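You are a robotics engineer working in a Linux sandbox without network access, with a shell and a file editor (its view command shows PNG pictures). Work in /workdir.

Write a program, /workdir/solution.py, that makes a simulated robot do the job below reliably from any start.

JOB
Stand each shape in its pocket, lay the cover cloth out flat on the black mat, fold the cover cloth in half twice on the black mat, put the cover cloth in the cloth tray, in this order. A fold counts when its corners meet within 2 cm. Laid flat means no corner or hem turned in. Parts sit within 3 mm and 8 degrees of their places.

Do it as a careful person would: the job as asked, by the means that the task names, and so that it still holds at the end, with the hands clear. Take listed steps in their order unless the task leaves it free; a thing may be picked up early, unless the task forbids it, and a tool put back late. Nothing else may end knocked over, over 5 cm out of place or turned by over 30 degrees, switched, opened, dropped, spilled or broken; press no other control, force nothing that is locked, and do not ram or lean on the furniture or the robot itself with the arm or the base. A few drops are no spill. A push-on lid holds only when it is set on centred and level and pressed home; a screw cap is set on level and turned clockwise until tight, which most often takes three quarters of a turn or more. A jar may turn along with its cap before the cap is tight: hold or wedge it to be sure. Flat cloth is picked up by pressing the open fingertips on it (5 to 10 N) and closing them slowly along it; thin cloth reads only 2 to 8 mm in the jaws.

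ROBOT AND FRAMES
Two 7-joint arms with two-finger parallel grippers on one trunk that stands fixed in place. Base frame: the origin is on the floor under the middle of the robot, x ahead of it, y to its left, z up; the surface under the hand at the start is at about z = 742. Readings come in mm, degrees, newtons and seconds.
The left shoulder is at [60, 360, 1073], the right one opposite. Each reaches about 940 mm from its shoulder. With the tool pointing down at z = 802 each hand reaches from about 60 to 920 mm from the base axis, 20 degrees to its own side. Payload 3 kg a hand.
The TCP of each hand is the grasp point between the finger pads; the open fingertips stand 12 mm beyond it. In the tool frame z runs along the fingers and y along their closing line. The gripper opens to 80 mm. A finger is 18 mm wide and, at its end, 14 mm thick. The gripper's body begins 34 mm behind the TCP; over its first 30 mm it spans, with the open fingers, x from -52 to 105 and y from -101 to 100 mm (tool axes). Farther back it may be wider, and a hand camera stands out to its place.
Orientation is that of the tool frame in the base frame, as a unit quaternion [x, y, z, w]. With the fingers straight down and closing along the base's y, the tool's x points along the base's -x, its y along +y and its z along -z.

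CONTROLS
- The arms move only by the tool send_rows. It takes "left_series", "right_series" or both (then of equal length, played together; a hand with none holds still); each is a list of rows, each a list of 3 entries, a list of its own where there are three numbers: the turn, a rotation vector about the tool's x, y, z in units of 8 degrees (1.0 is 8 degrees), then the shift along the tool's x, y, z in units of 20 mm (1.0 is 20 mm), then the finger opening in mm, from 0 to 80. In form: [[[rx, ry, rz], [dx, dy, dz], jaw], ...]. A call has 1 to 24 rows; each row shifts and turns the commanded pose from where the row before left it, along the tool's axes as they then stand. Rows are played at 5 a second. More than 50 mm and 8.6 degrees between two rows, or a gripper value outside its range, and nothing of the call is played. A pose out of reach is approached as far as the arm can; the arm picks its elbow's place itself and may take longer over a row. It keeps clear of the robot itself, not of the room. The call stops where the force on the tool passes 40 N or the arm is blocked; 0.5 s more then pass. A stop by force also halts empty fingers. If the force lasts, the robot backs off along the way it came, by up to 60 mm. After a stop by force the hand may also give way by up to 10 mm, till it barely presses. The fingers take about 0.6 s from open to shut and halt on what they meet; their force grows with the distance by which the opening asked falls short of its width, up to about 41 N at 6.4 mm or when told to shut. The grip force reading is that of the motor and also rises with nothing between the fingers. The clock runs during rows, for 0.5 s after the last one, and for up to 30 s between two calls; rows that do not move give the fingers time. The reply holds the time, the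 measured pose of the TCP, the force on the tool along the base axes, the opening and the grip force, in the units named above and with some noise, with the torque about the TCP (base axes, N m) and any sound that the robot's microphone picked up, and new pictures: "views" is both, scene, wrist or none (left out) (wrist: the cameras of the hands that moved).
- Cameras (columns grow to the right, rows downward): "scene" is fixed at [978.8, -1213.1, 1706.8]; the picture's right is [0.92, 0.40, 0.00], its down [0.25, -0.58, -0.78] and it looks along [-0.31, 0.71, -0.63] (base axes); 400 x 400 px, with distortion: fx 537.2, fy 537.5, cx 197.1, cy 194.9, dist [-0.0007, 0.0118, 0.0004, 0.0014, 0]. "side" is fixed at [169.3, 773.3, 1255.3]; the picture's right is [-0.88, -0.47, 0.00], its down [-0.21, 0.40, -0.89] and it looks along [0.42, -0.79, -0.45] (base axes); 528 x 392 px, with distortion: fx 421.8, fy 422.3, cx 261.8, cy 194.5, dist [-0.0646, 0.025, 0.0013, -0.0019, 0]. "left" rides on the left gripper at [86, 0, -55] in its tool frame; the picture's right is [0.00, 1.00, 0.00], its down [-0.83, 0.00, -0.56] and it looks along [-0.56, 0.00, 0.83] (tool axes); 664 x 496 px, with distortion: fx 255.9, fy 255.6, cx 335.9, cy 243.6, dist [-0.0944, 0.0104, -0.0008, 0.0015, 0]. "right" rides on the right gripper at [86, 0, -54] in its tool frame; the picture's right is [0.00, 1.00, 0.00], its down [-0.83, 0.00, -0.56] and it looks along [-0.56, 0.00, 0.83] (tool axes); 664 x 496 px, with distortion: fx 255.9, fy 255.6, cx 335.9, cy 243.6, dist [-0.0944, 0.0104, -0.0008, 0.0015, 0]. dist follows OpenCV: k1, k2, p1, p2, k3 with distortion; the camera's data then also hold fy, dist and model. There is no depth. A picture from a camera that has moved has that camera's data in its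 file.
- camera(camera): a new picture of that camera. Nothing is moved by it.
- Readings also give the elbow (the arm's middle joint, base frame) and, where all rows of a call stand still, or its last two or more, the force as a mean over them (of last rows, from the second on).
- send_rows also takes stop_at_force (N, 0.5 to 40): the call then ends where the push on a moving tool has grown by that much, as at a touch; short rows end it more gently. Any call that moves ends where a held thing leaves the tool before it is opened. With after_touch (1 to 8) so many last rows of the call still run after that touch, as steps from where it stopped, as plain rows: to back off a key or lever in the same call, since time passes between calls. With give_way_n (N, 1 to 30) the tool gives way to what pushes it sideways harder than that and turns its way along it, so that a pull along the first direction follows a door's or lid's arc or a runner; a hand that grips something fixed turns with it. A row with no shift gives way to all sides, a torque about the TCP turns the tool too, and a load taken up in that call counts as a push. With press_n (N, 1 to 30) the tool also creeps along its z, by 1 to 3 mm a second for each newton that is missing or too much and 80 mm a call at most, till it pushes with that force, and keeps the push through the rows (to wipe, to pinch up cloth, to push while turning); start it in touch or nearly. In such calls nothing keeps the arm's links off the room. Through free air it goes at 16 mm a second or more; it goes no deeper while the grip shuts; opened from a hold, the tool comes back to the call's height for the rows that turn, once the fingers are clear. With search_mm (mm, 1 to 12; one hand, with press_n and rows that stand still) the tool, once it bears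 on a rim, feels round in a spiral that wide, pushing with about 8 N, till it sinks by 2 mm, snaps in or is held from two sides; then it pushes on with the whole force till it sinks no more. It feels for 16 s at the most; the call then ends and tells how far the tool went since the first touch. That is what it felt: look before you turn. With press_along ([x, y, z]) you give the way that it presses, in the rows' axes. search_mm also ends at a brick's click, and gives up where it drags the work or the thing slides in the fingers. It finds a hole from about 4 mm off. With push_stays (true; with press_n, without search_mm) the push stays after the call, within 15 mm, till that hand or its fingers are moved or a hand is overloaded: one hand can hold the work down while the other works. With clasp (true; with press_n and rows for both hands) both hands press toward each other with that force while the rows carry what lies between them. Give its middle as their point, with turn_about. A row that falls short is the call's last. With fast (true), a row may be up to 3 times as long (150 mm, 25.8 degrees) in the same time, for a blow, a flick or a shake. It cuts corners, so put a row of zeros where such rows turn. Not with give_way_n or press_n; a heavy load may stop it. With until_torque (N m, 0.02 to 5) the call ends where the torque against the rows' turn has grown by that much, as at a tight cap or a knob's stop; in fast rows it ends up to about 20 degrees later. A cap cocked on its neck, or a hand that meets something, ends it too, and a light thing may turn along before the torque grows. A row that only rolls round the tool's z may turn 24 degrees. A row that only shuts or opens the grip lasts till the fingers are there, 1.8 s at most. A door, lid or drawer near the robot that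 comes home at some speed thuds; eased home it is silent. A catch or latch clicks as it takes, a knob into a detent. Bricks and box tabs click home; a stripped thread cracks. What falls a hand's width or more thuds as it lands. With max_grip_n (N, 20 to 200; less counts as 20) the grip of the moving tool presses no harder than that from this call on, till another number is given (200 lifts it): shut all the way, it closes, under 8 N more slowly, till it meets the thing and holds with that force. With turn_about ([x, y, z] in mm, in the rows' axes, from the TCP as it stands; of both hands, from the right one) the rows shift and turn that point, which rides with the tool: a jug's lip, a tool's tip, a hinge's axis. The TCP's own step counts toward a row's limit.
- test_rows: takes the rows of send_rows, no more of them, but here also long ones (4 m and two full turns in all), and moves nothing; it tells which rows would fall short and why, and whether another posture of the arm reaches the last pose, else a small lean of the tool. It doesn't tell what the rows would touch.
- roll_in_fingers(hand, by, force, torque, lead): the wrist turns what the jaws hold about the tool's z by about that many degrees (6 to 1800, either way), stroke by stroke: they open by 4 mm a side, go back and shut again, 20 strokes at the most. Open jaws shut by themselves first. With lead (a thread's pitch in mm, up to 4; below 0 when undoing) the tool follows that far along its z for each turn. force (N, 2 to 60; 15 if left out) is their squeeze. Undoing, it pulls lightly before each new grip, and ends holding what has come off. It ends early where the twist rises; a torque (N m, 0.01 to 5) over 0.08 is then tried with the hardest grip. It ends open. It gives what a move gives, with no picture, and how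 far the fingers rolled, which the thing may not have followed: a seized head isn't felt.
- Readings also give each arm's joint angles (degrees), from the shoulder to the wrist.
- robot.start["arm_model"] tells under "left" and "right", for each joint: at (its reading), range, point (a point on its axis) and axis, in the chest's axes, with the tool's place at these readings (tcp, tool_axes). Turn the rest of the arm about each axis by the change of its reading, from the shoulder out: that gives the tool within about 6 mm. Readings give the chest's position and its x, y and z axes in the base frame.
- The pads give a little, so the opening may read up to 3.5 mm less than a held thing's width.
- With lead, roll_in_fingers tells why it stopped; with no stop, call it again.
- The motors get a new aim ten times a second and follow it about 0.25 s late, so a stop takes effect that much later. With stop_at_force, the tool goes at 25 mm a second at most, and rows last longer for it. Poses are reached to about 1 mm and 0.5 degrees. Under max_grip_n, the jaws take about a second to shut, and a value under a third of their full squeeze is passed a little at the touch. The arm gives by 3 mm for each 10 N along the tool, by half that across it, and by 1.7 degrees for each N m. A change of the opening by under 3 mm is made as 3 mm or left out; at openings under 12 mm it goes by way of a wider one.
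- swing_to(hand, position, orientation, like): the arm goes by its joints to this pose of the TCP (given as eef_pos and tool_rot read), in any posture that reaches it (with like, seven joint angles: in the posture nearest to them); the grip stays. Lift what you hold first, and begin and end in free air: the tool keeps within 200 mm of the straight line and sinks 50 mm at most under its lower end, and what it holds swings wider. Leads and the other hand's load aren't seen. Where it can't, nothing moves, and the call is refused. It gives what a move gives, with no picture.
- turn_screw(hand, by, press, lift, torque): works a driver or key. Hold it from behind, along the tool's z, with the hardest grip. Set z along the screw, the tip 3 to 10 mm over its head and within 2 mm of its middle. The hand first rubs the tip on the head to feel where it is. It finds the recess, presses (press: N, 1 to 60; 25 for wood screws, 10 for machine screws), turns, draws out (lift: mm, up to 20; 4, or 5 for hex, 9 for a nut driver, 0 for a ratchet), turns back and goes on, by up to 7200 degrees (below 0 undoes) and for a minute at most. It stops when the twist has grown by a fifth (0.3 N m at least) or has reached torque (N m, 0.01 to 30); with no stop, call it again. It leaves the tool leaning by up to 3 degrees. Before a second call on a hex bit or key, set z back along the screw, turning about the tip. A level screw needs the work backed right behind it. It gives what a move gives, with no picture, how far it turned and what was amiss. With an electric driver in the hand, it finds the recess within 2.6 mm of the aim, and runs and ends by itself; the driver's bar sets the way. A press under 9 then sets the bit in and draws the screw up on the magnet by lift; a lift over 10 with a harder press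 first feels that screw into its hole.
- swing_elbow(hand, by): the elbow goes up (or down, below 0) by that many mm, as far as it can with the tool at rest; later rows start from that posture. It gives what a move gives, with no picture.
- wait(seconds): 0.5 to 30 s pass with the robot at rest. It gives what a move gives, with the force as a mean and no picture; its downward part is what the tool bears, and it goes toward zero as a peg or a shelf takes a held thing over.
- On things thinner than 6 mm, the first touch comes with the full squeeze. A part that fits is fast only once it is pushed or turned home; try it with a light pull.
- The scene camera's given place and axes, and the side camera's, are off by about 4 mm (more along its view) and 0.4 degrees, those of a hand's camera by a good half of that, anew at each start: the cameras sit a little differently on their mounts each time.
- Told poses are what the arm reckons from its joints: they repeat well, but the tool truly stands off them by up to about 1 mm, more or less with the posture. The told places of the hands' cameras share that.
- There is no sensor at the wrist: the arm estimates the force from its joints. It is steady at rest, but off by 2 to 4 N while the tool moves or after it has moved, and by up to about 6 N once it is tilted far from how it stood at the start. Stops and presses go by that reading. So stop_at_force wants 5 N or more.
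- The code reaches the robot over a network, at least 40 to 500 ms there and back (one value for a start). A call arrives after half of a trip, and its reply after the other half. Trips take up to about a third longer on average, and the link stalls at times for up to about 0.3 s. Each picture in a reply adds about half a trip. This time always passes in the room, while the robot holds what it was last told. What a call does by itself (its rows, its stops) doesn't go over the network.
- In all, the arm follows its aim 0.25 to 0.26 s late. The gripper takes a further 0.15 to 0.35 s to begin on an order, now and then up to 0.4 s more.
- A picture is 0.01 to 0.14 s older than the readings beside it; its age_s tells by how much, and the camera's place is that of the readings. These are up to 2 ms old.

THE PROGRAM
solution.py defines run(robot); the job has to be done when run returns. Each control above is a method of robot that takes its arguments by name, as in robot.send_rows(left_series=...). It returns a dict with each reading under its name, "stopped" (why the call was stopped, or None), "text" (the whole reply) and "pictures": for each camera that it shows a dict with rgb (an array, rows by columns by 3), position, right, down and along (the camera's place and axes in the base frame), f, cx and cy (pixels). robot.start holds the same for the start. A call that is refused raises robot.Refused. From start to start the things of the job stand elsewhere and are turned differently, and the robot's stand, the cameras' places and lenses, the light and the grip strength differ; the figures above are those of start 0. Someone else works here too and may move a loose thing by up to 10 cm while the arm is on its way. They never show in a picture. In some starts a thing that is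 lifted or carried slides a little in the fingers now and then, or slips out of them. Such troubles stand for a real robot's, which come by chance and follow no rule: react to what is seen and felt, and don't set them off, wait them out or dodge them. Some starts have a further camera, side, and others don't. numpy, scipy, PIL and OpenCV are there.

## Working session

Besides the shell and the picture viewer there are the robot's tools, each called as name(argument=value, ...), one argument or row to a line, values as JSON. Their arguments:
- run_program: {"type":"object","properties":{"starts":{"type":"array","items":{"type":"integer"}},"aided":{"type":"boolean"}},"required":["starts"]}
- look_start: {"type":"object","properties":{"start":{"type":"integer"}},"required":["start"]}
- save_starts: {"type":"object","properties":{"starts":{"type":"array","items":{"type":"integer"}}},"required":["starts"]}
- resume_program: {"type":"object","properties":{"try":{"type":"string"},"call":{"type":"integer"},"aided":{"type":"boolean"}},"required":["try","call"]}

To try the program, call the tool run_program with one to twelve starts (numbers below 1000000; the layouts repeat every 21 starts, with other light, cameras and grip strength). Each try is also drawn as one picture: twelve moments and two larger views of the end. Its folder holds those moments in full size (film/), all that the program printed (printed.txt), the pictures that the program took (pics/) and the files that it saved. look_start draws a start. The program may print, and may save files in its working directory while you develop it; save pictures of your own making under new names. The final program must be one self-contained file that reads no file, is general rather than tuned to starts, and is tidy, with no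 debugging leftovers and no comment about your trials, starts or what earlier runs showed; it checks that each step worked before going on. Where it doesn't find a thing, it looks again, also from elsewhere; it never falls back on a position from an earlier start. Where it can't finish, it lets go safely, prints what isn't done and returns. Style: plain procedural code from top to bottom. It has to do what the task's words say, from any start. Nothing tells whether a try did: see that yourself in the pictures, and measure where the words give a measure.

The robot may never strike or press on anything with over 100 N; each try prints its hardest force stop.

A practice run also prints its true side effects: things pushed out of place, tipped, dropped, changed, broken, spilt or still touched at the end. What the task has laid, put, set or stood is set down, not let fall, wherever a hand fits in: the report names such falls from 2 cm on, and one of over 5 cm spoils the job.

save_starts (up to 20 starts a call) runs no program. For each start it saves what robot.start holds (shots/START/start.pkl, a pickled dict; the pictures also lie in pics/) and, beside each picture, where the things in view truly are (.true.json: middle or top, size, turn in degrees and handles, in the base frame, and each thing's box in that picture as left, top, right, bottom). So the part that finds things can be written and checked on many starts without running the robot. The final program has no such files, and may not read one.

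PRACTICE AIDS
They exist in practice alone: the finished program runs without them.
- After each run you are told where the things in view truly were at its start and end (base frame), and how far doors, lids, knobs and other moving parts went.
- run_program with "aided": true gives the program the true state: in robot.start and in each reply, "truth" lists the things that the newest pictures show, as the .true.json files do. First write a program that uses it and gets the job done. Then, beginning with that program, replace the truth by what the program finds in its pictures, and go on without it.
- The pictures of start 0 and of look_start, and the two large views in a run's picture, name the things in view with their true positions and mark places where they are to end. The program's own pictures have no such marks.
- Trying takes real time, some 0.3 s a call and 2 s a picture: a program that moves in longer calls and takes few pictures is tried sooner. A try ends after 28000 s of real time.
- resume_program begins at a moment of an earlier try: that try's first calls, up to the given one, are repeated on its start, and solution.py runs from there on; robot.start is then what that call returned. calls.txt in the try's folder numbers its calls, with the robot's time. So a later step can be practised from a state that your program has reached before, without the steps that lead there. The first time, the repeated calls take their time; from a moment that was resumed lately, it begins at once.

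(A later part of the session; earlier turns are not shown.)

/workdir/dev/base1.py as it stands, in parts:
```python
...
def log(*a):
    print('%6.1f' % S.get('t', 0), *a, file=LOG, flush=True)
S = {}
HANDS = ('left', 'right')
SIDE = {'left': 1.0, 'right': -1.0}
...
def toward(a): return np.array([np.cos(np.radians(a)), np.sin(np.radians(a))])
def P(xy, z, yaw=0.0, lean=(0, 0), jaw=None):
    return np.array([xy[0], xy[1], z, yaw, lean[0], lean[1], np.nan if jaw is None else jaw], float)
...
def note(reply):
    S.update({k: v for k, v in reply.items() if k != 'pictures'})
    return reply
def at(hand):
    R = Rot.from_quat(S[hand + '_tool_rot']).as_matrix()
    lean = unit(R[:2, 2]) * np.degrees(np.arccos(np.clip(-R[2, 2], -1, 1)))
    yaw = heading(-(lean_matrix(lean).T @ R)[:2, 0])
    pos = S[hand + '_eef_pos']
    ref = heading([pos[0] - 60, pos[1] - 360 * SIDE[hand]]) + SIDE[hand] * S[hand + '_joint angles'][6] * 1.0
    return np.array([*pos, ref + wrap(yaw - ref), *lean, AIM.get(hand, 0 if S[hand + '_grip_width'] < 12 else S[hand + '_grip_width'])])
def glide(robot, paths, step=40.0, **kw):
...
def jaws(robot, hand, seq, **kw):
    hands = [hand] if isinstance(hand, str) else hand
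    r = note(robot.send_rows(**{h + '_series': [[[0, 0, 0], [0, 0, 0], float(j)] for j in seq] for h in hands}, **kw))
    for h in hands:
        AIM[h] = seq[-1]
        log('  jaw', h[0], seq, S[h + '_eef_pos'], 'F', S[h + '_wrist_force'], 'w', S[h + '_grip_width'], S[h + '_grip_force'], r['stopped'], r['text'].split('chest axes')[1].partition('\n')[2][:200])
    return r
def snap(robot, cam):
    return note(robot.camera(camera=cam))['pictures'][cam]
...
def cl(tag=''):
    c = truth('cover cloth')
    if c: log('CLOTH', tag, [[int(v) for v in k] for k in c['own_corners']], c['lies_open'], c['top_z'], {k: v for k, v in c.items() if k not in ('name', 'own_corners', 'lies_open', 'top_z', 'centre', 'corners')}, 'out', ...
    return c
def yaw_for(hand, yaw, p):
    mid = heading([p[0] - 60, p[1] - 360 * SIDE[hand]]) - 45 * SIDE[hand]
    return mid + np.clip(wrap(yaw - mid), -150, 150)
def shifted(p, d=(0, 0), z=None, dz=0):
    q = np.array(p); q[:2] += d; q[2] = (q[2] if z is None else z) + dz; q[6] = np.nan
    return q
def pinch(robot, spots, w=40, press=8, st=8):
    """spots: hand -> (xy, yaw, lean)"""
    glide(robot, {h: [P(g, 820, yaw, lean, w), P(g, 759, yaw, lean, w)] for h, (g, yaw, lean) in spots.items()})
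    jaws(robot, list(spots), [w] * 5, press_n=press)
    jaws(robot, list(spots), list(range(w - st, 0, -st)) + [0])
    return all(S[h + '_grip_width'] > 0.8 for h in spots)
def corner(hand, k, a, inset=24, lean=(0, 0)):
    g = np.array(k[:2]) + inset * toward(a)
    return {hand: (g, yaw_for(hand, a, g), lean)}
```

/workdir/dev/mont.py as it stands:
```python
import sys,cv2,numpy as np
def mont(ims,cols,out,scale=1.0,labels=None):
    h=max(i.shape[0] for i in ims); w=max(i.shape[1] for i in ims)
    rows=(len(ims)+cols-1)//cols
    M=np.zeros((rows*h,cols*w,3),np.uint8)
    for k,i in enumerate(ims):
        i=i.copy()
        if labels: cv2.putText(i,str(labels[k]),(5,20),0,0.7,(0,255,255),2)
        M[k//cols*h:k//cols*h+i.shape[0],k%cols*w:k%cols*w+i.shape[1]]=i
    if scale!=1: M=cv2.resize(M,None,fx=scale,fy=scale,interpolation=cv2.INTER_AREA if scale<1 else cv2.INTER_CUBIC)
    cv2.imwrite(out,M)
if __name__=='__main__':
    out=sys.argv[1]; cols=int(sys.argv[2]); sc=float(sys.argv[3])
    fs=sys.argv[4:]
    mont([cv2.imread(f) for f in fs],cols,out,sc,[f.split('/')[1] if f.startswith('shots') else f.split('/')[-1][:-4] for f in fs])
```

View /workdir/out/m1.png

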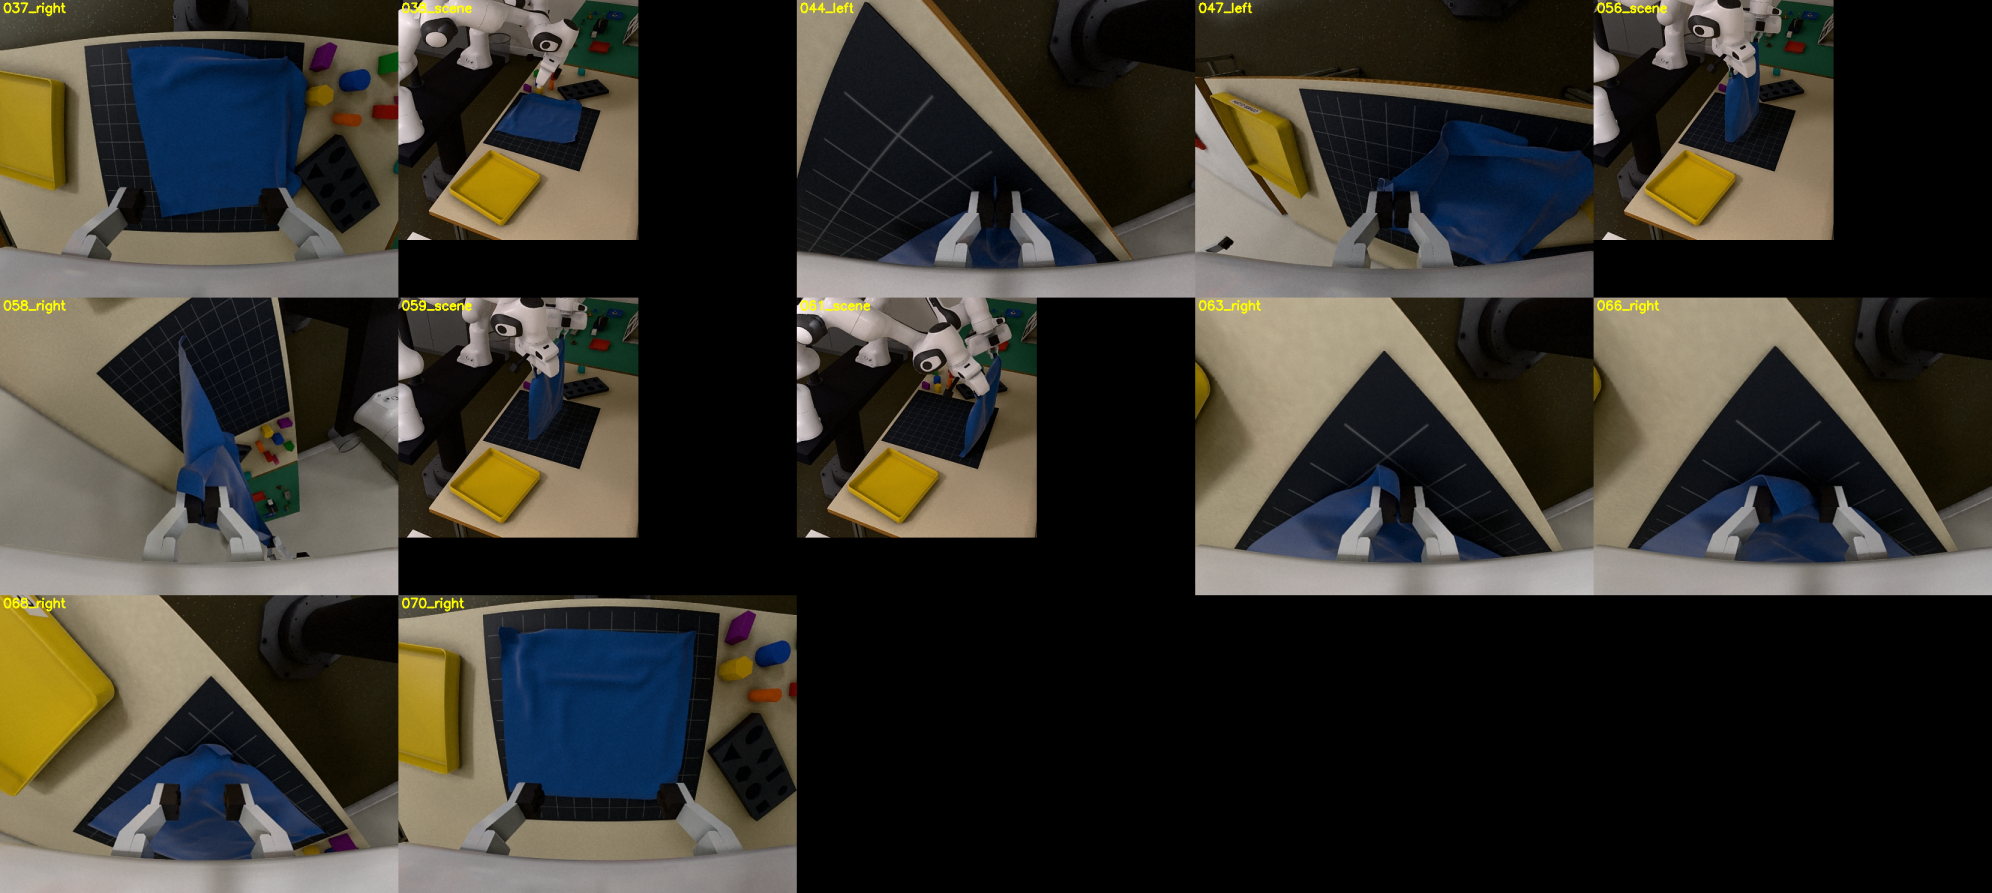

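```bash
cd /workdir; cat > dev/vis.py <<'E'
import json,cv2,numpy as np
def load(f):
    d=json.load(open(f[:-4]+'.json'))
    d={k:(np.array(v) if isinstance(v,list) else v) for k,v in d.items()}
    d['rgb']=cv2.imread(f)[:,:,::-1].copy(); return d
def project(pic,pts):
    v=np.asarray(pts,float)-pic['position']
    z=np.maximum(v@pic['along'],1e-6); x=v@pic['right']/z; y=v@pic['down']/z
    k1,k2,p1,p2,k3=pic['dist']; r=np.minimum(x*x+y*y,25); g=1+k1*r+k2*r*r+k3*r**3
    return np.stack([pic['cx']+pic['f']*(x*g+2*p1*x*y+p2*(r+2*x*x)),pic['cy']+pic['fy']*(y*g+p1*(r+2*y*y)+2*p2*x*y)],-1)
def ortho(pic,c,half,z,res=1.0):
    a=np.arange(-half,half,res); X,Y=np.meshgrid(c[0]+a,c[1]+a,indexing='ij')
    uv=project(pic,np.stack([X,Y,X*0+z],-1)).astype(np.float32)
    return cv2.remap(pic['rgb'],uv[...,0],uv[...,1],cv2.INTER_CUBIC)
E
python3 - <<'E'
import sys; sys.path.insert(0,'dev')
from vis import *
a=ortho(load('runs/007_start5/pics/070_right.png'),(630,-70),250,743,0.7)
b=ortho(load('runs/007_start5/pics/037_right.png'),(630,-70),250,743,0.7)
cv2.imwrite('out/m1.png',np.clip(np.hstack([a,b])[:,:,::-1]*1.8,0,255).astype(np.uint8))
E
tail -8 runs/007_start5/calls.txt
```

```text
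53 94.1 s send_rows
54 94.2 s camera
55 96.5 s send_rows
56 96.6 s camera
57 98.9 s send_rows
58 100.7 s send_rows
59 102.3 s send_rows
60 110.6 s send_rows
```

View /workdir/out/m1.png

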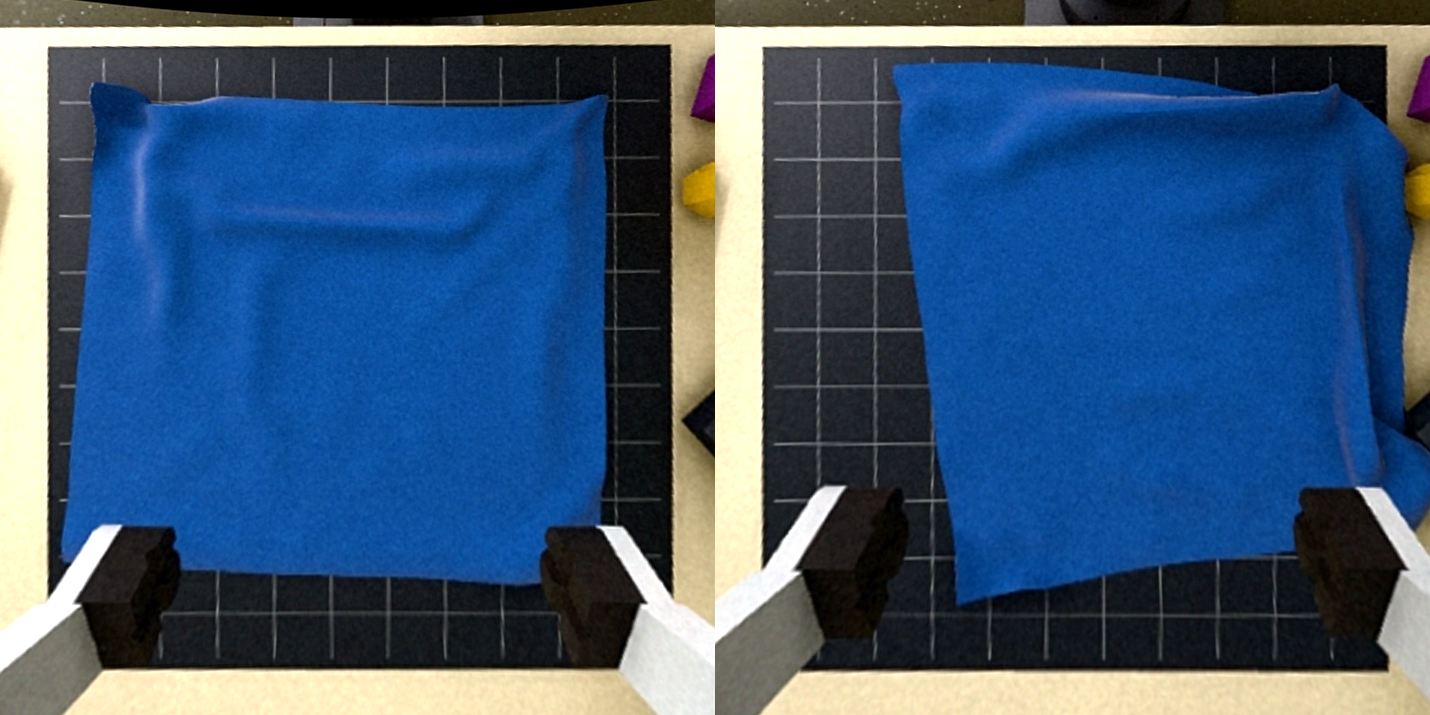

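```bash
cd /workdir; python3 - <<'E'
import sys; sys.path.insert(0,'dev')
from vis import *
from mont import mont
ims=[]
for f,K in [('runs/003_start2/pics/022_scene.png',[[595,-148,1248],[578,-98,956],[618,-121,792],[599,-87,924]]),('runs/003_start2/pics/023_side.png',[[595,-148,1248],[578,-98,956],[618,-121,792],[599,-87,924]]),('runs/007_start5/pics/059_scene.png',[[617, 103, 1108], [632, -248, 1114], [606, -240, 777], [627, 88, 788]]),('runs/007_start5/pics/061_scene.png',[[780, 94, 1043], [792, -241, 1057], [758, -250, 743], [807, 103, 745]])]:
    p=load(f); uv=project(p,K); c=uv.mean(0); h=100
    M=np.array([[4.5,0,225-4.5*c[0]],[0,4.5,450-4.5*c[1]]])
    im=cv2.warpAffine(np.clip(p['rgb'][:,:,::-1]*1.8,0,255).astype(np.uint8),M,(450,900),flags=cv2.INTER_CUBIC)
    for i,u in enumerate(uv): cv2.circle(im,tuple((M@[*u,1]).astype(int)),4,(0,0,255),-1)
    ims.append(im)
mont(ims,4,'out/m1.png',0.8)
E
```

```text
(no output)
```

View /workdir/out/m1.png

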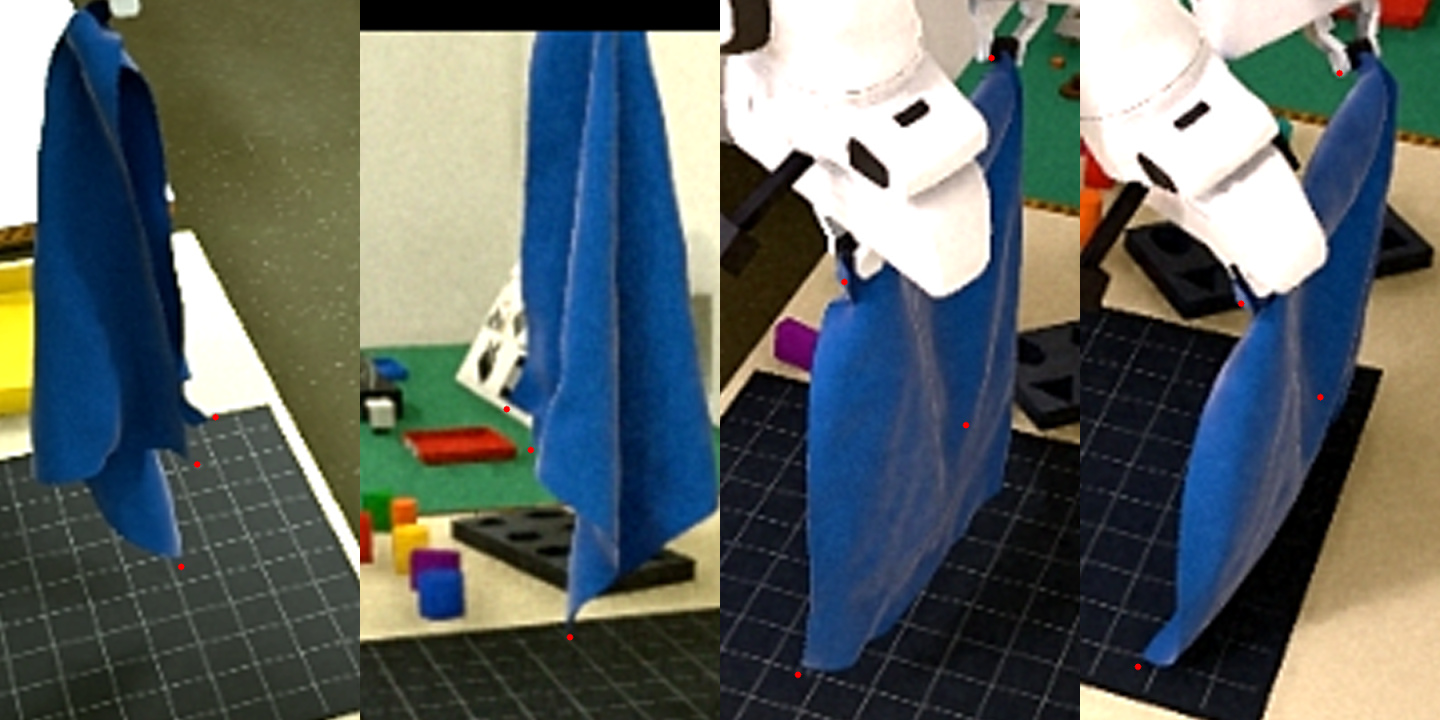

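```bash
cd /workdir; cat > dev/e6.py <<'E'
def run(robot):
    note(robot.start)
    m = (630, -70); y = m[1]
    two = lambda x, h, z, yaw, lx, ly: {'left': P((x, y + h), z, -yaw, (lx, -ly)), 'right': P((x, y - h), z, yaw, (lx, ly))}
    def seq(L): 
        W = [two(*a) for a in L]
        return {h: [w[h] for w in W] for h in HANDS}
    h = (at('left')[1] - at('right')[1]) / 2 - 3
    xe = m[0] - 188 + 17
    def report(tag):
        snap(robot, 'scene'); cl(tag); snap(robot, 'right')
        glide(robot, seq([(600, h, 1100, 60, 0, 10), (600, h, 1130, 60, 0, 10)]), step=35)
    glide(robot, seq([(880, h, 1125, 60, 45, 10)]), step=25); note(robot.wait(seconds=1))
    snap(robot, 'scene'); cl('hang')
    glide(robot, seq([(760, h, 1050, 60, 30, 10), (xe, h, 765, 45, 0, 0)]), step=35)
    report('slow')
    glide(robot, seq([(520, h, 1125, 60, 25, 10)]), step=25); note(robot.wait(seconds=1))
    glide(robot, seq([(600, h, 1125, 60, 25, 10), (700, h, 1125, 60, 25, 10), (770, h, 1120, 60, 25, 10), (740, h, 1060, 60, 25, 10), (690, h, 990, 60, 25, 10), (640, h, 930, 58, 20, 8), (590, h, 875, 55, 15, 6), (545, h, 830, 52, 10, 4), (505, h, 795, 49, 5, 2), (475, h, 775, 46, 0, 0), (xe, h, 765, 45, 0, 0)]), step=140, fast=True)
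    report('fling')
    glide(robot, seq([(620, h, 1125, 60, 30, 10)]), step=25); note(robot.wait(seconds=1))
    glide(robot, seq([(815, h, 1115, 60, 30, 10), (xe, h, 765, 45, 0, 0)]), step=49.5)
    snap(robot, 'scene'); cl('swing'); snap(robot, 'right')
    glide(robot, two(xe, h, 759, 45, 0, 0))
    jaws(robot, HANDS, [45])
    glide(robot, two(xe - 20, h + 20, 830, 45, 0, 0), step=25)
    glide(robot, {'left': P((450, 300), 1000), 'right': P((m[0] + 60, y), 1000, 0, (-10, 0), 80)})
    snap(robot, 'right'); cl('end')
E
cat dev/base1.py dev/e6.py > solution.py; grep " 83\.[0-9]" runs/007_start5/calls.txt
cat > dev/show.sh <<'E'
#!/bin/bash
# usage: show.sh regex cols scale npics
cd /workdir; d=$(ls -d runs/* | tail -1); echo $d $(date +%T); grep -E "$1" $d/log.txt | sed 's/{} out.*//; s/ None //; s/ wall.*//'; python3 dev/mont.py out/m1.png $2 $3 $(ls $d/pics/*.png | grep -v 000_ | tail -$4)
E
chmod +x dev/show.sh
```

```text
44 83.1 s send_rows
45 83.2 s camera
46 83.4 s camera
```

resume_program(
  try="007_start5",
  call=45,
  aided=true,
)

```text
start 5: the program ran to its end; ended at 120 s after 23 calls; force stops 0; side effects: none; picture: runs/008_start5/film.png
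truly, at the start (base frame, mm): shape board middle [726.0, 286.0, 750.0], turned -138.0 degrees; square prism middle [538.0, 350.0, 762.0], turned 6.0 degrees; thick cylinder middle [480.0, 256.0, 758.0], turned -84.0 degrees; hexagonal prism middle [514.0, 175.0, 761.0], turned 121.0 degrees; triangular prism middle [444.0, 339.0, 760.0], turned -114.0 degrees; thin cylinder middle [558.0, 244.0, 765.0], turned 81.0 degrees; flat slab middle [442.0, 179.0, 758.0], turned -108.0 degrees; diamond prism middle [512.0, 408.0, 760.0], turned -23.0 degrees; oval prism middle [674.0, 461.0, 759.0], turned -97.0 degrees; cover cloth middle [652.0, -38.0, 763.0], its own corners [[544.0, 43.0, 750.0], [596.0, -104.0, 743.0], [652.0, -55.0, 793.0], [719.0, 68.0, 743.0]], 28% lying open; black mat top [630.0, -70.0, 742.0], turned -90.0 degrees; cloth tray top [572.0, -492.0, 744.0], turned -102.0 degrees; cloth tray middle [572.0, -492.0, 757.0], turned -102.0 degrees
truly, at the end (base frame, mm): shape board middle [726.0, 286.0, 750.0], turned -138.0 degrees; square prism middle [538.0, 350.0, 762.0], turned 6.0 degrees; thick cylinder middle [480.0, 256.0, 758.0], turned -84.0 degrees; hexagonal prism middle [514.0, 175.0, 761.0], turned 121.0 degrees; triangular prism middle [444.0, 339.0, 760.0], turned -114.0 degrees; thin cylinder middle [558.0, 244.0, 765.0], turned 81.0 degrees; flat slab middle [442.0, 179.0, 758.0], turned -108.0 degrees; diamond prism middle [512.0, 408.0, 760.0], turned -23.0 degrees; oval prism middle [674.0, 461.0, 759.0], turned -97.0 degrees; cover cloth middle [625.0, -87.0, 744.0], its own corners [[442.0, 98.0, 744.0], [441.0, -235.0, 767.0], [799.0, -282.0, 743.0], [810.0, 92.0, 743.0]], 94% lying open; black mat top [630.0, -70.0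, 742.0], turned -90.0 degrees; cloth tray top [572.0, -492.0, 744.0], turned -102.0 degrees
```

```bash
/workdir/dev/show.sh "CLOTH|stopped" 4 0.7 8
```

```text
runs/008_start5 09:45:09
  87.9 CLOTH hang [[879, 100, 1109], [890, -240, 1126], [867, -238, 794], [879, 94, 818]] 0.1 1137.0 
  92.1 CLOTH slow [[443, 97, 755], [450, -246, 766], [802, -275, 743], [774, 70, 743]] 0.87 766.0 
 102.2 CLOTH fling [[442, 99, 755], [448, -245, 769], [800, -280, 743], [811, 94, 743]] 0.9 769.0 
 113.2 CLOTH swing [[441, 98, 755], [449, -246, 769], [799, -282, 743], [810, 92, 743]] 0.9 769.0 
 120.0 CLOTH end [[442, 98, 744], [441, -235, 767], [799, -282, 743], [810, 92, 743]] 0.94 767.0 
```

View /workdir/out/m1.png

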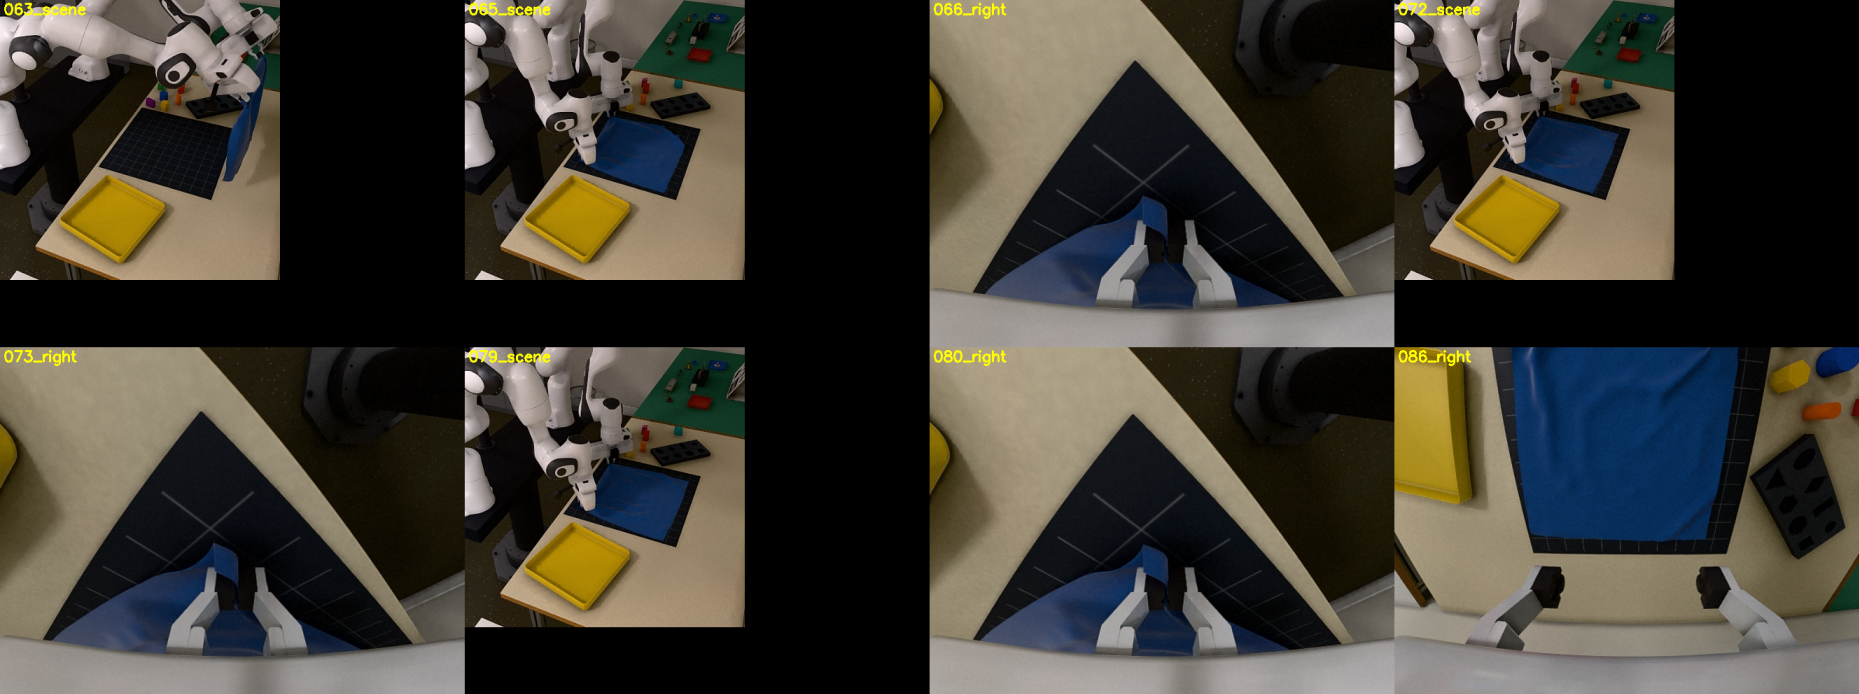

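```bash
cd /workdir; cat > dev/e7.py <<'E'
def run(robot):
    note(robot.start)
    def view():
        glide(robot, {'right': P((560, -200), 860, 0, (-20, 0), 80)})
        snap(robot, 'right'); cl('view')
    glide(robot, {'right': P((630, -70), 1000, 0, (-15, 0), 80)})
    snap(robot, 'right')
    view()
    glide(robot, {'right': P((440, -245), 800, 20, (10, 0), 80)})
    snap(robot, 'right')
    g = np.array([462, -232])
    glide(robot, {'right': [P(g + 50 * toward(45), 800, 45, (0, 0), 0), P(g + 50 * toward(45), 758, 45, (0, 0), 0)]})
    glide(robot, {'right': P(g - 60 * toward(45), 758, 45, (0, 0), 0)}, step=10)
    glide(robot, {'right': shifted(at('right'), z=820)})
    view()
    glide(robot, {'right': [P(g + [15, 10], 800, 0, (0, 0), 0), P(g + [15, 10], 758, 0, (0, 0), 0)]})
    jaws(robot, 'right', [0] * 4, press_n=6)
    jaws(robot, 'right', [20, 40, 60])
    glide(robot, {'right': shifted(at('right'), z=820)})
    view()
    glide(robot, {'right': P((630, -70), 1000, 0, (-15, 0), 80)})
    snap(robot, 'right')
E
cat dev/base1.py dev/e7.py > solution.py; tail -1 runs/008_start5/calls.txt
```

```text
68 120.1 s camera
```

resume_program(
  try="008_start5",
  call=68,
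  aided=true,
)

```text
start 5: the program ran to its end; ended at 143 s after 19 calls; force stops 0; side effects: none; picture: runs/009_start5/film.png
truly, at the start (base frame, mm): shape board middle [726.0, 286.0, 750.0], turned -138.0 degrees; square prism middle [538.0, 350.0, 762.0], turned 6.0 degrees; thick cylinder middle [480.0, 256.0, 758.0], turned -84.0 degrees; hexagonal prism middle [514.0, 175.0, 761.0], turned 121.0 degrees; triangular prism middle [444.0, 339.0, 760.0], turned -114.0 degrees; thin cylinder middle [558.0, 244.0, 765.0], turned 81.0 degrees; flat slab middle [442.0, 179.0, 758.0], turned -108.0 degrees; diamond prism middle [512.0, 408.0, 760.0], turned -23.0 degrees; oval prism middle [674.0, 461.0, 759.0], turned -97.0 degrees; cover cloth middle [652.0, -38.0, 763.0], its own corners [[544.0, 43.0, 750.0], [596.0, -104.0, 743.0], [652.0, -55.0, 793.0], [719.0, 68.0, 743.0]], 28% lying open; black mat top [630.0, -70.0, 742.0], turned -90.0 degrees; cloth tray top [572.0, -492.0, 744.0], turned -102.0 degrees; cloth tray middle [572.0, -492.0, 757.0], turned -102.0 degrees
truly, at the end (base frame, mm): shape board middle [726.0, 286.0, 750.0], turned -138.0 degrees; square prism middle [538.0, 350.0, 762.0], turned 6.0 degrees; thick cylinder middle [480.0, 256.0, 758.0], turned -84.0 degrees; hexagonal prism middle [514.0, 175.0, 761.0], turned 121.0 degrees; triangular prism middle [444.0, 339.0, 760.0], turned -114.0 degrees; thin cylinder middle [558.0, 244.0, 765.0], turned 81.0 degrees; flat slab middle [442.0, 179.0, 758.0], turned -108.0 degrees; diamond prism middle [512.0, 408.0, 760.0], turned -23.0 degrees; oval prism middle [674.0, 461.0, 759.0], turned -97.0 degrees; cover cloth middle [577.0, -139.0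, 743.0], its own corners [[387.0, 44.0, 740.0], [396.0, -316.0, 762.0], [766.0, -320.0, 741.0], [755.0, 51.0, 743.0]], 98% lying open; black mat top [630.0, -70.0, 742.0], turned -90.0 degrees; cloth tray top [572.0, -492.0, 744.0], turned -102.0 degrees
```

```bash
/workdir/dev/show.sh "CLOTH|stopped" 3 0.9 6
```

```text
runs/009_start5 09:49:04
 123.2 CLOTH view [[442, 98, 744], [441, -235, 767], [799, -282, 743], [810, 92, 743]] 0.94 767.0 
 133.2 CLOTH view [[401, 72, 742], [395, -287, 768], [762, -313, 741], [772, 59, 743]] 0.99 768.0 
 141.1 CLOTH view [[387, 44, 740], [396, -316, 762], [766, -320, 741], [755, 51, 743]] 0.98 762.0 
```

View /workdir/out/m1.png

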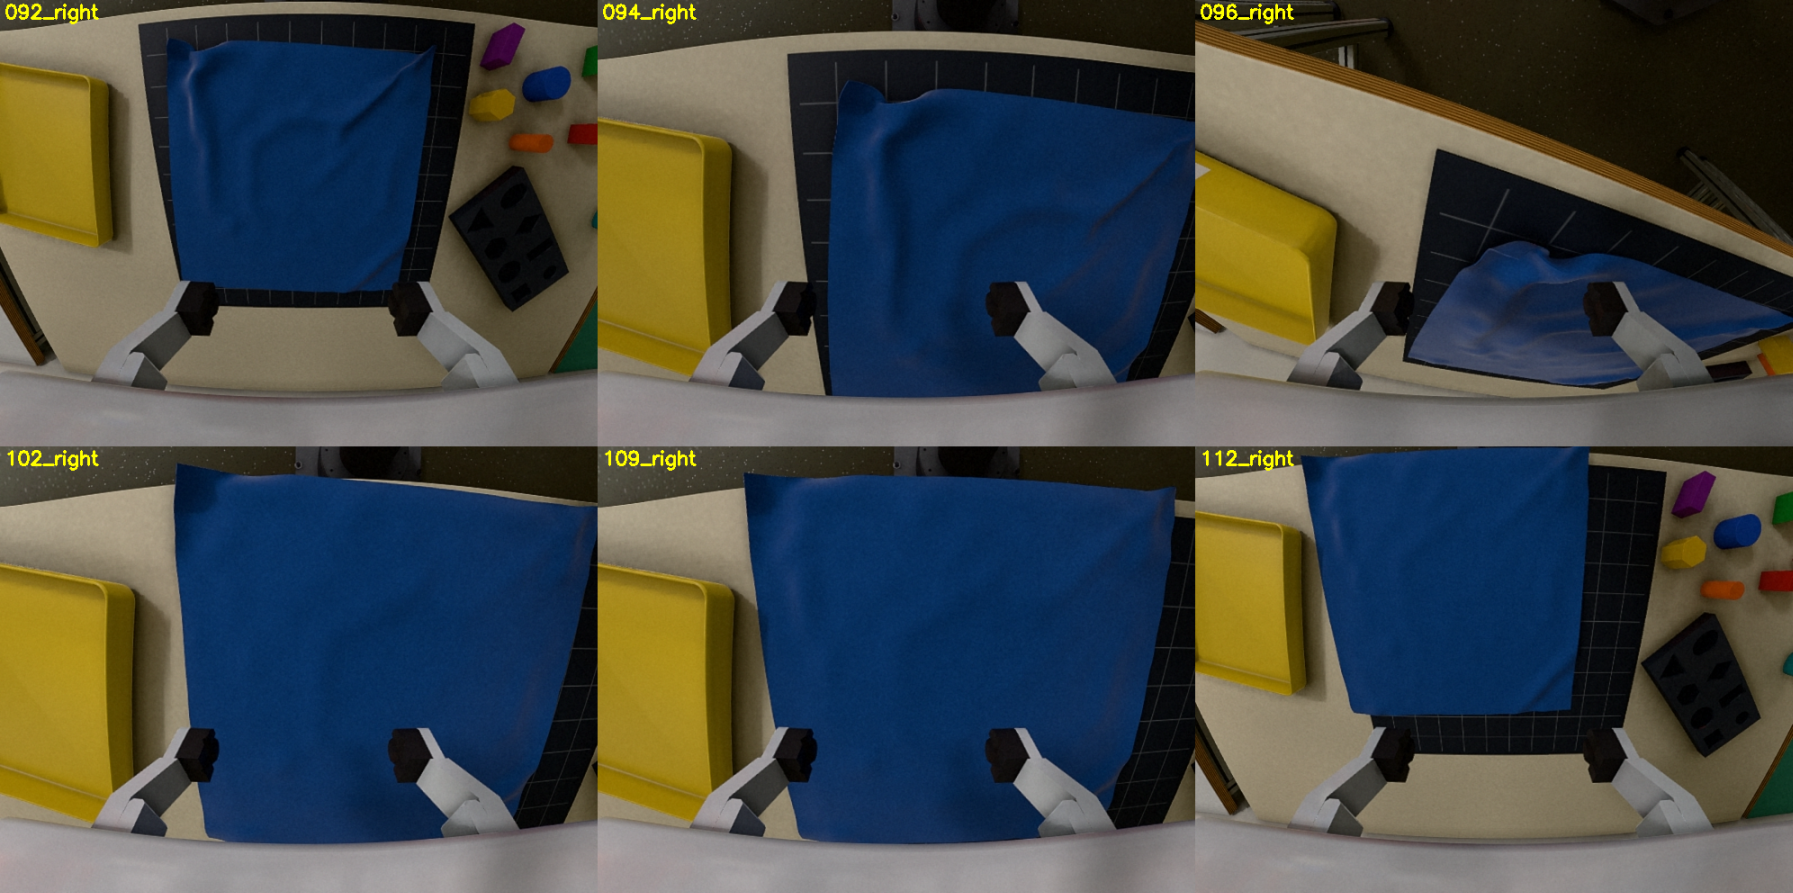

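```bash
cd /workdir; cat > dev/e8.py <<'E'
def overview(robot, x=630, y=-70, z=1000):
    glide(robot, {'left': P((450, 300), 1000), 'right': P((x + 40, y), z, 0, (-18, 0), 80)})
    snap(robot, 'right'); return np.array(cl('view')['own_corners'])[:, :2]
def fold(robot, spots, ends, top=150, zend=764):
    assert pinch(robot, spots)
    cl('pinched')
    A = {h: at(h) for h in spots}
    def arc(ts):
        out = {}
        for h in spots:
            B = P(ends[h][0], zend, ends[h][1], ends[h][2], 0)
            out[h] = [A[h] + (B - A[h]) * (1 - np.cos(t)) / 2 + np.array([0, 0, top * np.sin(t), 0, 0, 0, 0]) for t in np.radians(ts)]
        return out
    glide(robot, arc(range(15, 181, 15)), step=25)
    for h in spots: snap(robot, h)
    cl('over')
    jaws(robot, list(spots), [30])
    snap(robot, 'scene'); cl('open')
    glide(robot, {h: shifted(at(h), z=830) for h in spots}, step=15)
    for h in spots: snap(robot, h)
def run(robot):
    note(robot.start); snap(robot, 'scene')
    K = np.array(cl('start')['own_corners'])[:, :2]
    g = {'left': K[3] + [-35, -35], 'right': K[2] + [-35, 35]}
    glide(robot, {h: [P(g[h], 850, -30 * SIDE[h], (0, 0), 0), P(g[h], 760, -30 * SIDE[h], (0, 0), 0)] for h in HANDS})
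    jaws(robot, HANDS, [0] * 5, press_n=5)
    glide(robot, {h: shifted(at(h), (45, 65 + 3 * SIDE[h])) for h in HANDS}, step=10)
    glide(robot, {h: shifted(at(h), z=850) for h in HANDS})
    K = overview(robot)
    log('FLAT')
    glide(robot, {'left': P(K[0], 900), 'right': P(K[1], 900)})
    fold(robot, {**corner('left', K[0], -45), **corner('right', K[1], 45)},
         {'left': (K[3] + [-17, -17], -135, (-25, 0)), 'right': (K[2] + [-17, 17], 45, (-25, 0))})
    overview(robot, 700, -70, 920)
E
cat dev/base1.py dev/e8.py > solution.py; tail -1 runs/009_start5/calls.txt
```

```text
87 143.2 s camera
```

resume_program(
  try="009_start5",
  call=87,
  aided=true,
)

```text
start 5: the program crashed; ended at 171 s after 11 calls; force stops 0; side effects: cover cloth is still touched; picture: runs/010_start5/film.png
truly, at the start (base frame, mm): shape board middle [726.0, 286.0, 750.0], turned -138.0 degrees; square prism middle [538.0, 350.0, 762.0], turned 6.0 degrees; thick cylinder middle [480.0, 256.0, 758.0], turned -84.0 degrees; hexagonal prism middle [514.0, 175.0, 761.0], turned 121.0 degrees; triangular prism middle [444.0, 339.0, 760.0], turned -114.0 degrees; thin cylinder middle [558.0, 244.0, 765.0], turned 81.0 degrees; flat slab middle [442.0, 179.0, 758.0], turned -108.0 degrees; diamond prism middle [512.0, 408.0, 760.0], turned -23.0 degrees; oval prism middle [674.0, 461.0, 759.0], turned -97.0 degrees; cover cloth middle [652.0, -38.0, 763.0], its own corners [[544.0, 43.0, 750.0], [596.0, -104.0, 743.0], [652.0, -55.0, 793.0], [719.0, 68.0, 743.0]], 28% lying open; black mat top [630.0, -70.0, 742.0], turned -90.0 degrees; cloth tray top [572.0, -492.0, 744.0], turned -102.0 degrees; cloth tray middle [572.0, -492.0, 757.0],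 turned -102.0 degrees
truly, at the end (base frame, mm): shape board middle [726.0, 286.0, 750.0], turned -138.0 degrees; square prism middle [538.0, 350.0, 762.0], turned 6.0 degrees; thick cylinder middle [480.0, 256.0, 758.0], turned -84.0 degrees; hexagonal prism middle [514.0, 175.0, 761.0], turned 121.0 degrees; triangular prism middle [444.0, 339.0, 760.0], turned -114.0 degrees; thin cylinder middle [558.0, 244.0, 765.0], turned 81.0 degrees; flat slab middle [442.0, 179.0, 758.0], turned -108.0 degrees; diamond prism middle [512.0, 408.0, 760.0], turned -23.0 degrees; oval prism middle [674.0, 461.0, 759.0], turned -97.0 degrees; cover cloth middle [616.0, -83.0, 744.0], its own corners [[427.0, 92.0, 754.0], [444.0, -262.0, 755.0], [805.0, -262.0, 743.0], [785.0, 114.0, 743.0]], 91% lying open; black mat top [630.0, -70.0, 742.0], turned -90.0 degrees; cloth tray top [572.0, -492.0, 744.0], turned -102.0 degrees; cloth tray middle [572.0, -492.0, 757.0], turned -102.0 degrees
Traceback (most recent call last):
  File "solution.py", line 122, in run
    fold(robot, {**corner('left', K[0], -45), **corner('right', K[1], 45)},
    ~~~~^^^^^^^^^^^^^^^^^^^^^^^^^^^^^^^^^^^^^^^^^^^^^^^^^^^^^^^^^^^^^^^^^^^
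  File "solution.py", line 95, in fold
    assert pinch(robot, spots)
           ~~~~~^^^^^^^^^^^^^^
AssertionError
```

```bash
/workdir/dev/show.sh "CLOTH|stopped|jaw|FLAT| 764," 4 0.7 7
```

```text
runs/010_start5 09:51:36
 143.2 CLOTH start [[387, 44, 740], [396, -316, 762], [766, -320, 741], [755, 51, 743]] 0.98 762.0 
 148.7   jaw l [0, 0, 0, 0, 0] [720.4, 16.7, 754.9] F [-0.4, -0.4, 3.7] w 0.0 31.7
 148.7   jaw r [0, 0, 0, 0, 0] [730.9, -285.3, 756.5] F [0.9, 0.1, 2.4] w 0.0 31.8
 155.1 CLOTH view [[425, 93, 743], [450, -268, 765], [817, -259, 743], [798, 116, 743]] 0.99 765.0 
 155.1 FLAT
 163.2   jaw l [40, 40, 40, 40, 40] [443.1, 75.7, 755.1] F [0.7, 0.4, 6.7] w 40.0 0.1
 163.2   jaw r [40, 40, 40, 40, 40] [466.5, -250.1, 756.0] F [-1.1, 0.3, 7.3] w 40.0 0.0
 171.2   jaw l [32, 24, 16, 8, 0] [443.0, 74.9, 755.1] F [1.8, -1.7, 5.2] w 2.2 24.9
 171.2   jaw r [32, 24, 16, 8, 0] [466.8, -249.6, 755.7] F [-0.2, 2.2, 7.2] w 0.0 22.8
```

View /workdir/out/m1.png

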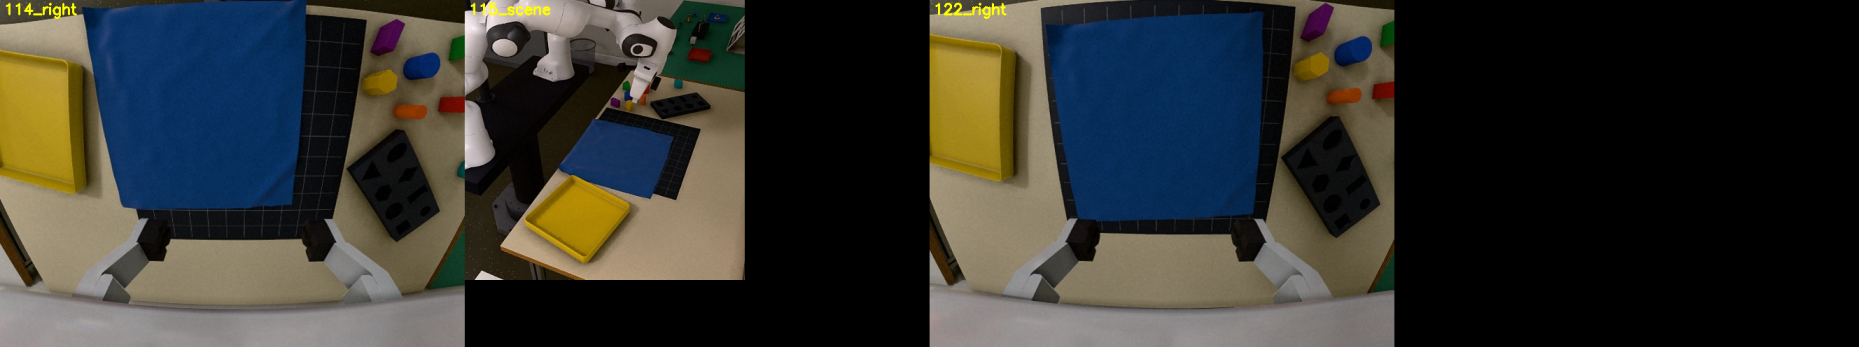

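```bash
cd /workdir; python3 - <<'E'
s=open('dev/base1.py').read()
s=s[:s.index('def pinch(')]
s+='''def pinch(robot, spots, w=40, press=8, n=8):
    """spots: hand -> (xy, yaw, lean, feed)"""
    glide(robot, {h: [P(g, 820, yaw, lean, w), P(g, 759, yaw, lean, w)] for h, (g, yaw, lean, feed) in spots.items()})
    jaws(robot, list(spots), [w] * 6, press_n=press)
    paths = {}
    for h in spots:
        paths[h] = [shifted(at(h), np.array(spots[h][3]) * k / n) for k in range(1, n + 1)]
        for k, p in enumerate(paths[h]): p[6] = w * (1 - (k + 1) / n)
    glide(robot, paths)
    jaws(robot, list(spots), [0])
    return all(S[h + '_grip_width'] > 0.8 for h in spots)
def corner(hand, k, a, inset=24, lean=(0, 0)):
    g = np.array(k[:2]) + inset * toward(a)
    return {hand: (g, yaw_for(hand, a, g), lean, 20 * toward(a))}
def overview(robot, x=630, y=-70, z=1000):
    glide(robot, {'left': P((450, 300), 1000), 'right': P((x + 40, y), z, 0, (-18, 0), 80)})
    snap(robot, 'right'); return np.array(cl('view')['own_corners'])[:, :2]
def fold(robot, spots, ends, top=150, zend=764, w=40, wopen=30, out=(0, 0)):
    assert pinch(robot, spots, w=w)
    for h in spots: snap(robot, h)
    cl('pinched')
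    A = {h: at(h) for h in spots}
    def arc(ts):
        out = {}
        for h in spots:
            B = P(ends[h][0], zend, ends[h][1], ends[h][2], 0)
            out[h] = [A[h] + (B - A[h]) * (1 - np.cos(t)) / 2 + np.array([0, 0, top * np.sin(t), 0, 0, 0, 0]) for t in np.radians(ts)]
        return out
    glide(robot, arc(range(15, 181, 15)), step=25)
    for h in spots: snap(robot, h)
    cl('over')
    jaws(robot, list(spots), [wopen])
    for h in spots: snap(robot, h)
    cl('open')
    glide(robot, {h: [shifted(at(h), out, dz=15), shifted(at(h), out, z=830)] for h in spots}, step=15)
    for h in spots: snap(robot, h)
'''
open('dev/base1.py','w').write(s)
E
cat > dev/e9.py <<'E'
def run(robot):
    note(robot.start)
    K = np.array(cl('start')['own_corners'])[:, :2]
    glide(robot, {'left': P(K[0], 900), 'right': P(K[1], 900)})
    fold(robot, {**corner('left', K[0], -41), **corner('right', K[1], 49)},
         {'left': (K[3] + [-17, -25], -135, (-25, 0)), 'right': (K[2] + [-17, 25], 45, (-25, 0))})
    overview(robot, 700, -70, 920)
E
sed -i 's/\[-17, -25\]/[-17, -33]/; s/\[-17, 25\]/[-17, 33]/' dev/e9.py
cat dev/base1.py dev/e9.py > solution.py; grep " 155\.[0-9]" runs/010_start5/calls.txt
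```

```text
93 155.1 s send_rows
94 155.3 s camera
```

resume_program(
  try="010_start5",
  call=94,
  aided=true,
)

```text
start 5: the program crashed; ended at 165 s after 5 calls; force stops 0; side effects: cover cloth is still touched; picture: runs/011_start5/film.png
truly, at the start (base frame, mm): shape board middle [726.0, 286.0, 750.0], turned -138.0 degrees; square prism middle [538.0, 350.0, 762.0], turned 6.0 degrees; thick cylinder middle [480.0, 256.0, 758.0], turned -84.0 degrees; hexagonal prism middle [514.0, 175.0, 761.0], turned 121.0 degrees; triangular prism middle [444.0, 339.0, 760.0], turned -114.0 degrees; thin cylinder middle [558.0, 244.0, 765.0], turned 81.0 degrees; flat slab middle [442.0, 179.0, 758.0], turned -108.0 degrees; diamond prism middle [512.0, 408.0, 760.0], turned -23.0 degrees; oval prism middle [674.0, 461.0, 759.0], turned -97.0 degrees; cover cloth middle [652.0, -38.0, 763.0], its own corners [[544.0, 43.0, 750.0], [596.0, -104.0, 743.0], [652.0, -55.0, 793.0], [719.0, 68.0, 743.0]], 28% lying open; black mat top [630.0, -70.0, 742.0], turned -90.0 degrees; cloth tray top [572.0, -492.0, 744.0], turned -102.0 degrees; cloth tray middle [572.0, -492.0, 757.0], turned -102.0 degrees
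truly, at the end (base frame, mm): shape board middle [726.0, 286.0, 750.0], turned -138.0 degrees; square prism middle [538.0, 350.0, 762.0], turned 6.0 degrees; thick cylinder middle [480.0, 256.0, 758.0], turned -84.0 degrees; hexagonal prism middle [514.0, 175.0, 761.0], turned 121.0 degrees; triangular prism middle [444.0, 339.0, 760.0], turned -114.0 degrees; thin cylinder middle [558.0, 244.0, 765.0], turned 81.0 degrees; flat slab middle [442.0, 179.0, 758.0], turned -108.0 degrees; diamond prism middle [512.0, 408.0, 760.0], turned -23.0 degrees; oval prism middle [674.0, 461.0, 759.0], turned -97.0 degrees; cover cloth middle [624.0, -83.0, 744.0], its own corners [[442.0, 80.0, 758.0], [456.0, -254.0, 754.0], [813.0, -260.0, 743.0], [794.0, 116.0, 743.0]], 90% lying open; black mat top [630.0, -70.0, 742.0], turned -90.0 degrees; cloth tray top [572.0, -492.0, 744.0], turned -102.0 degrees; cloth tray middle [572.0, -492.0, 757.0], turned -102.0 degrees
Traceback (most recent call last):
  File "solution.py", line 122, in run
    fold(robot, {**corner('left', K[0], -41), **corner('right', K[1], 49)},
    ~~~~^^^^^^^^^^^^^^^^^^^^^^^^^^^^^^^^^^^^^^^^^^^^^^^^^^^^^^^^^^^^^^^^^^^
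  File "solution.py", line 100, in fold
    assert pinch(robot, spots, w=w)
           ~~~~~^^^^^^^^^^^^^^^^^^^
AssertionError
```

```bash
/workdir/dev/show.sh "CLOTH|stopped|jaw|FLAT| 764," 4 0.7 9
```

```text
runs/011_start5 09:53:10
 155.3 CLOTH start [[425, 93, 743], [450, -268, 765], [817, -259, 743], [798, 116, 743]] 0.99 765.0 
 161.9   jaw l [40, 40, 40, 40, 40, 40] [443.9, 78.6, 755.0] F [1.6, 0.5, 7.6] w 40.0 0.0
 161.9   jaw r [40, 40, 40, 40, 40, 40] [465.1, -249.2, 755.7] F [-1.5, -1.1, 9.8] w 40.0 0.1
 165.0   jaw l [0] [458.4, 65.2, 755.0] F [0.0, 1.7, 7.9] w 2.2 17.2
 165.0   jaw r [0] [478.9, -234.9, 756.1] F [-2.3, -2.0, 10.1] w 0.0 2.9
```

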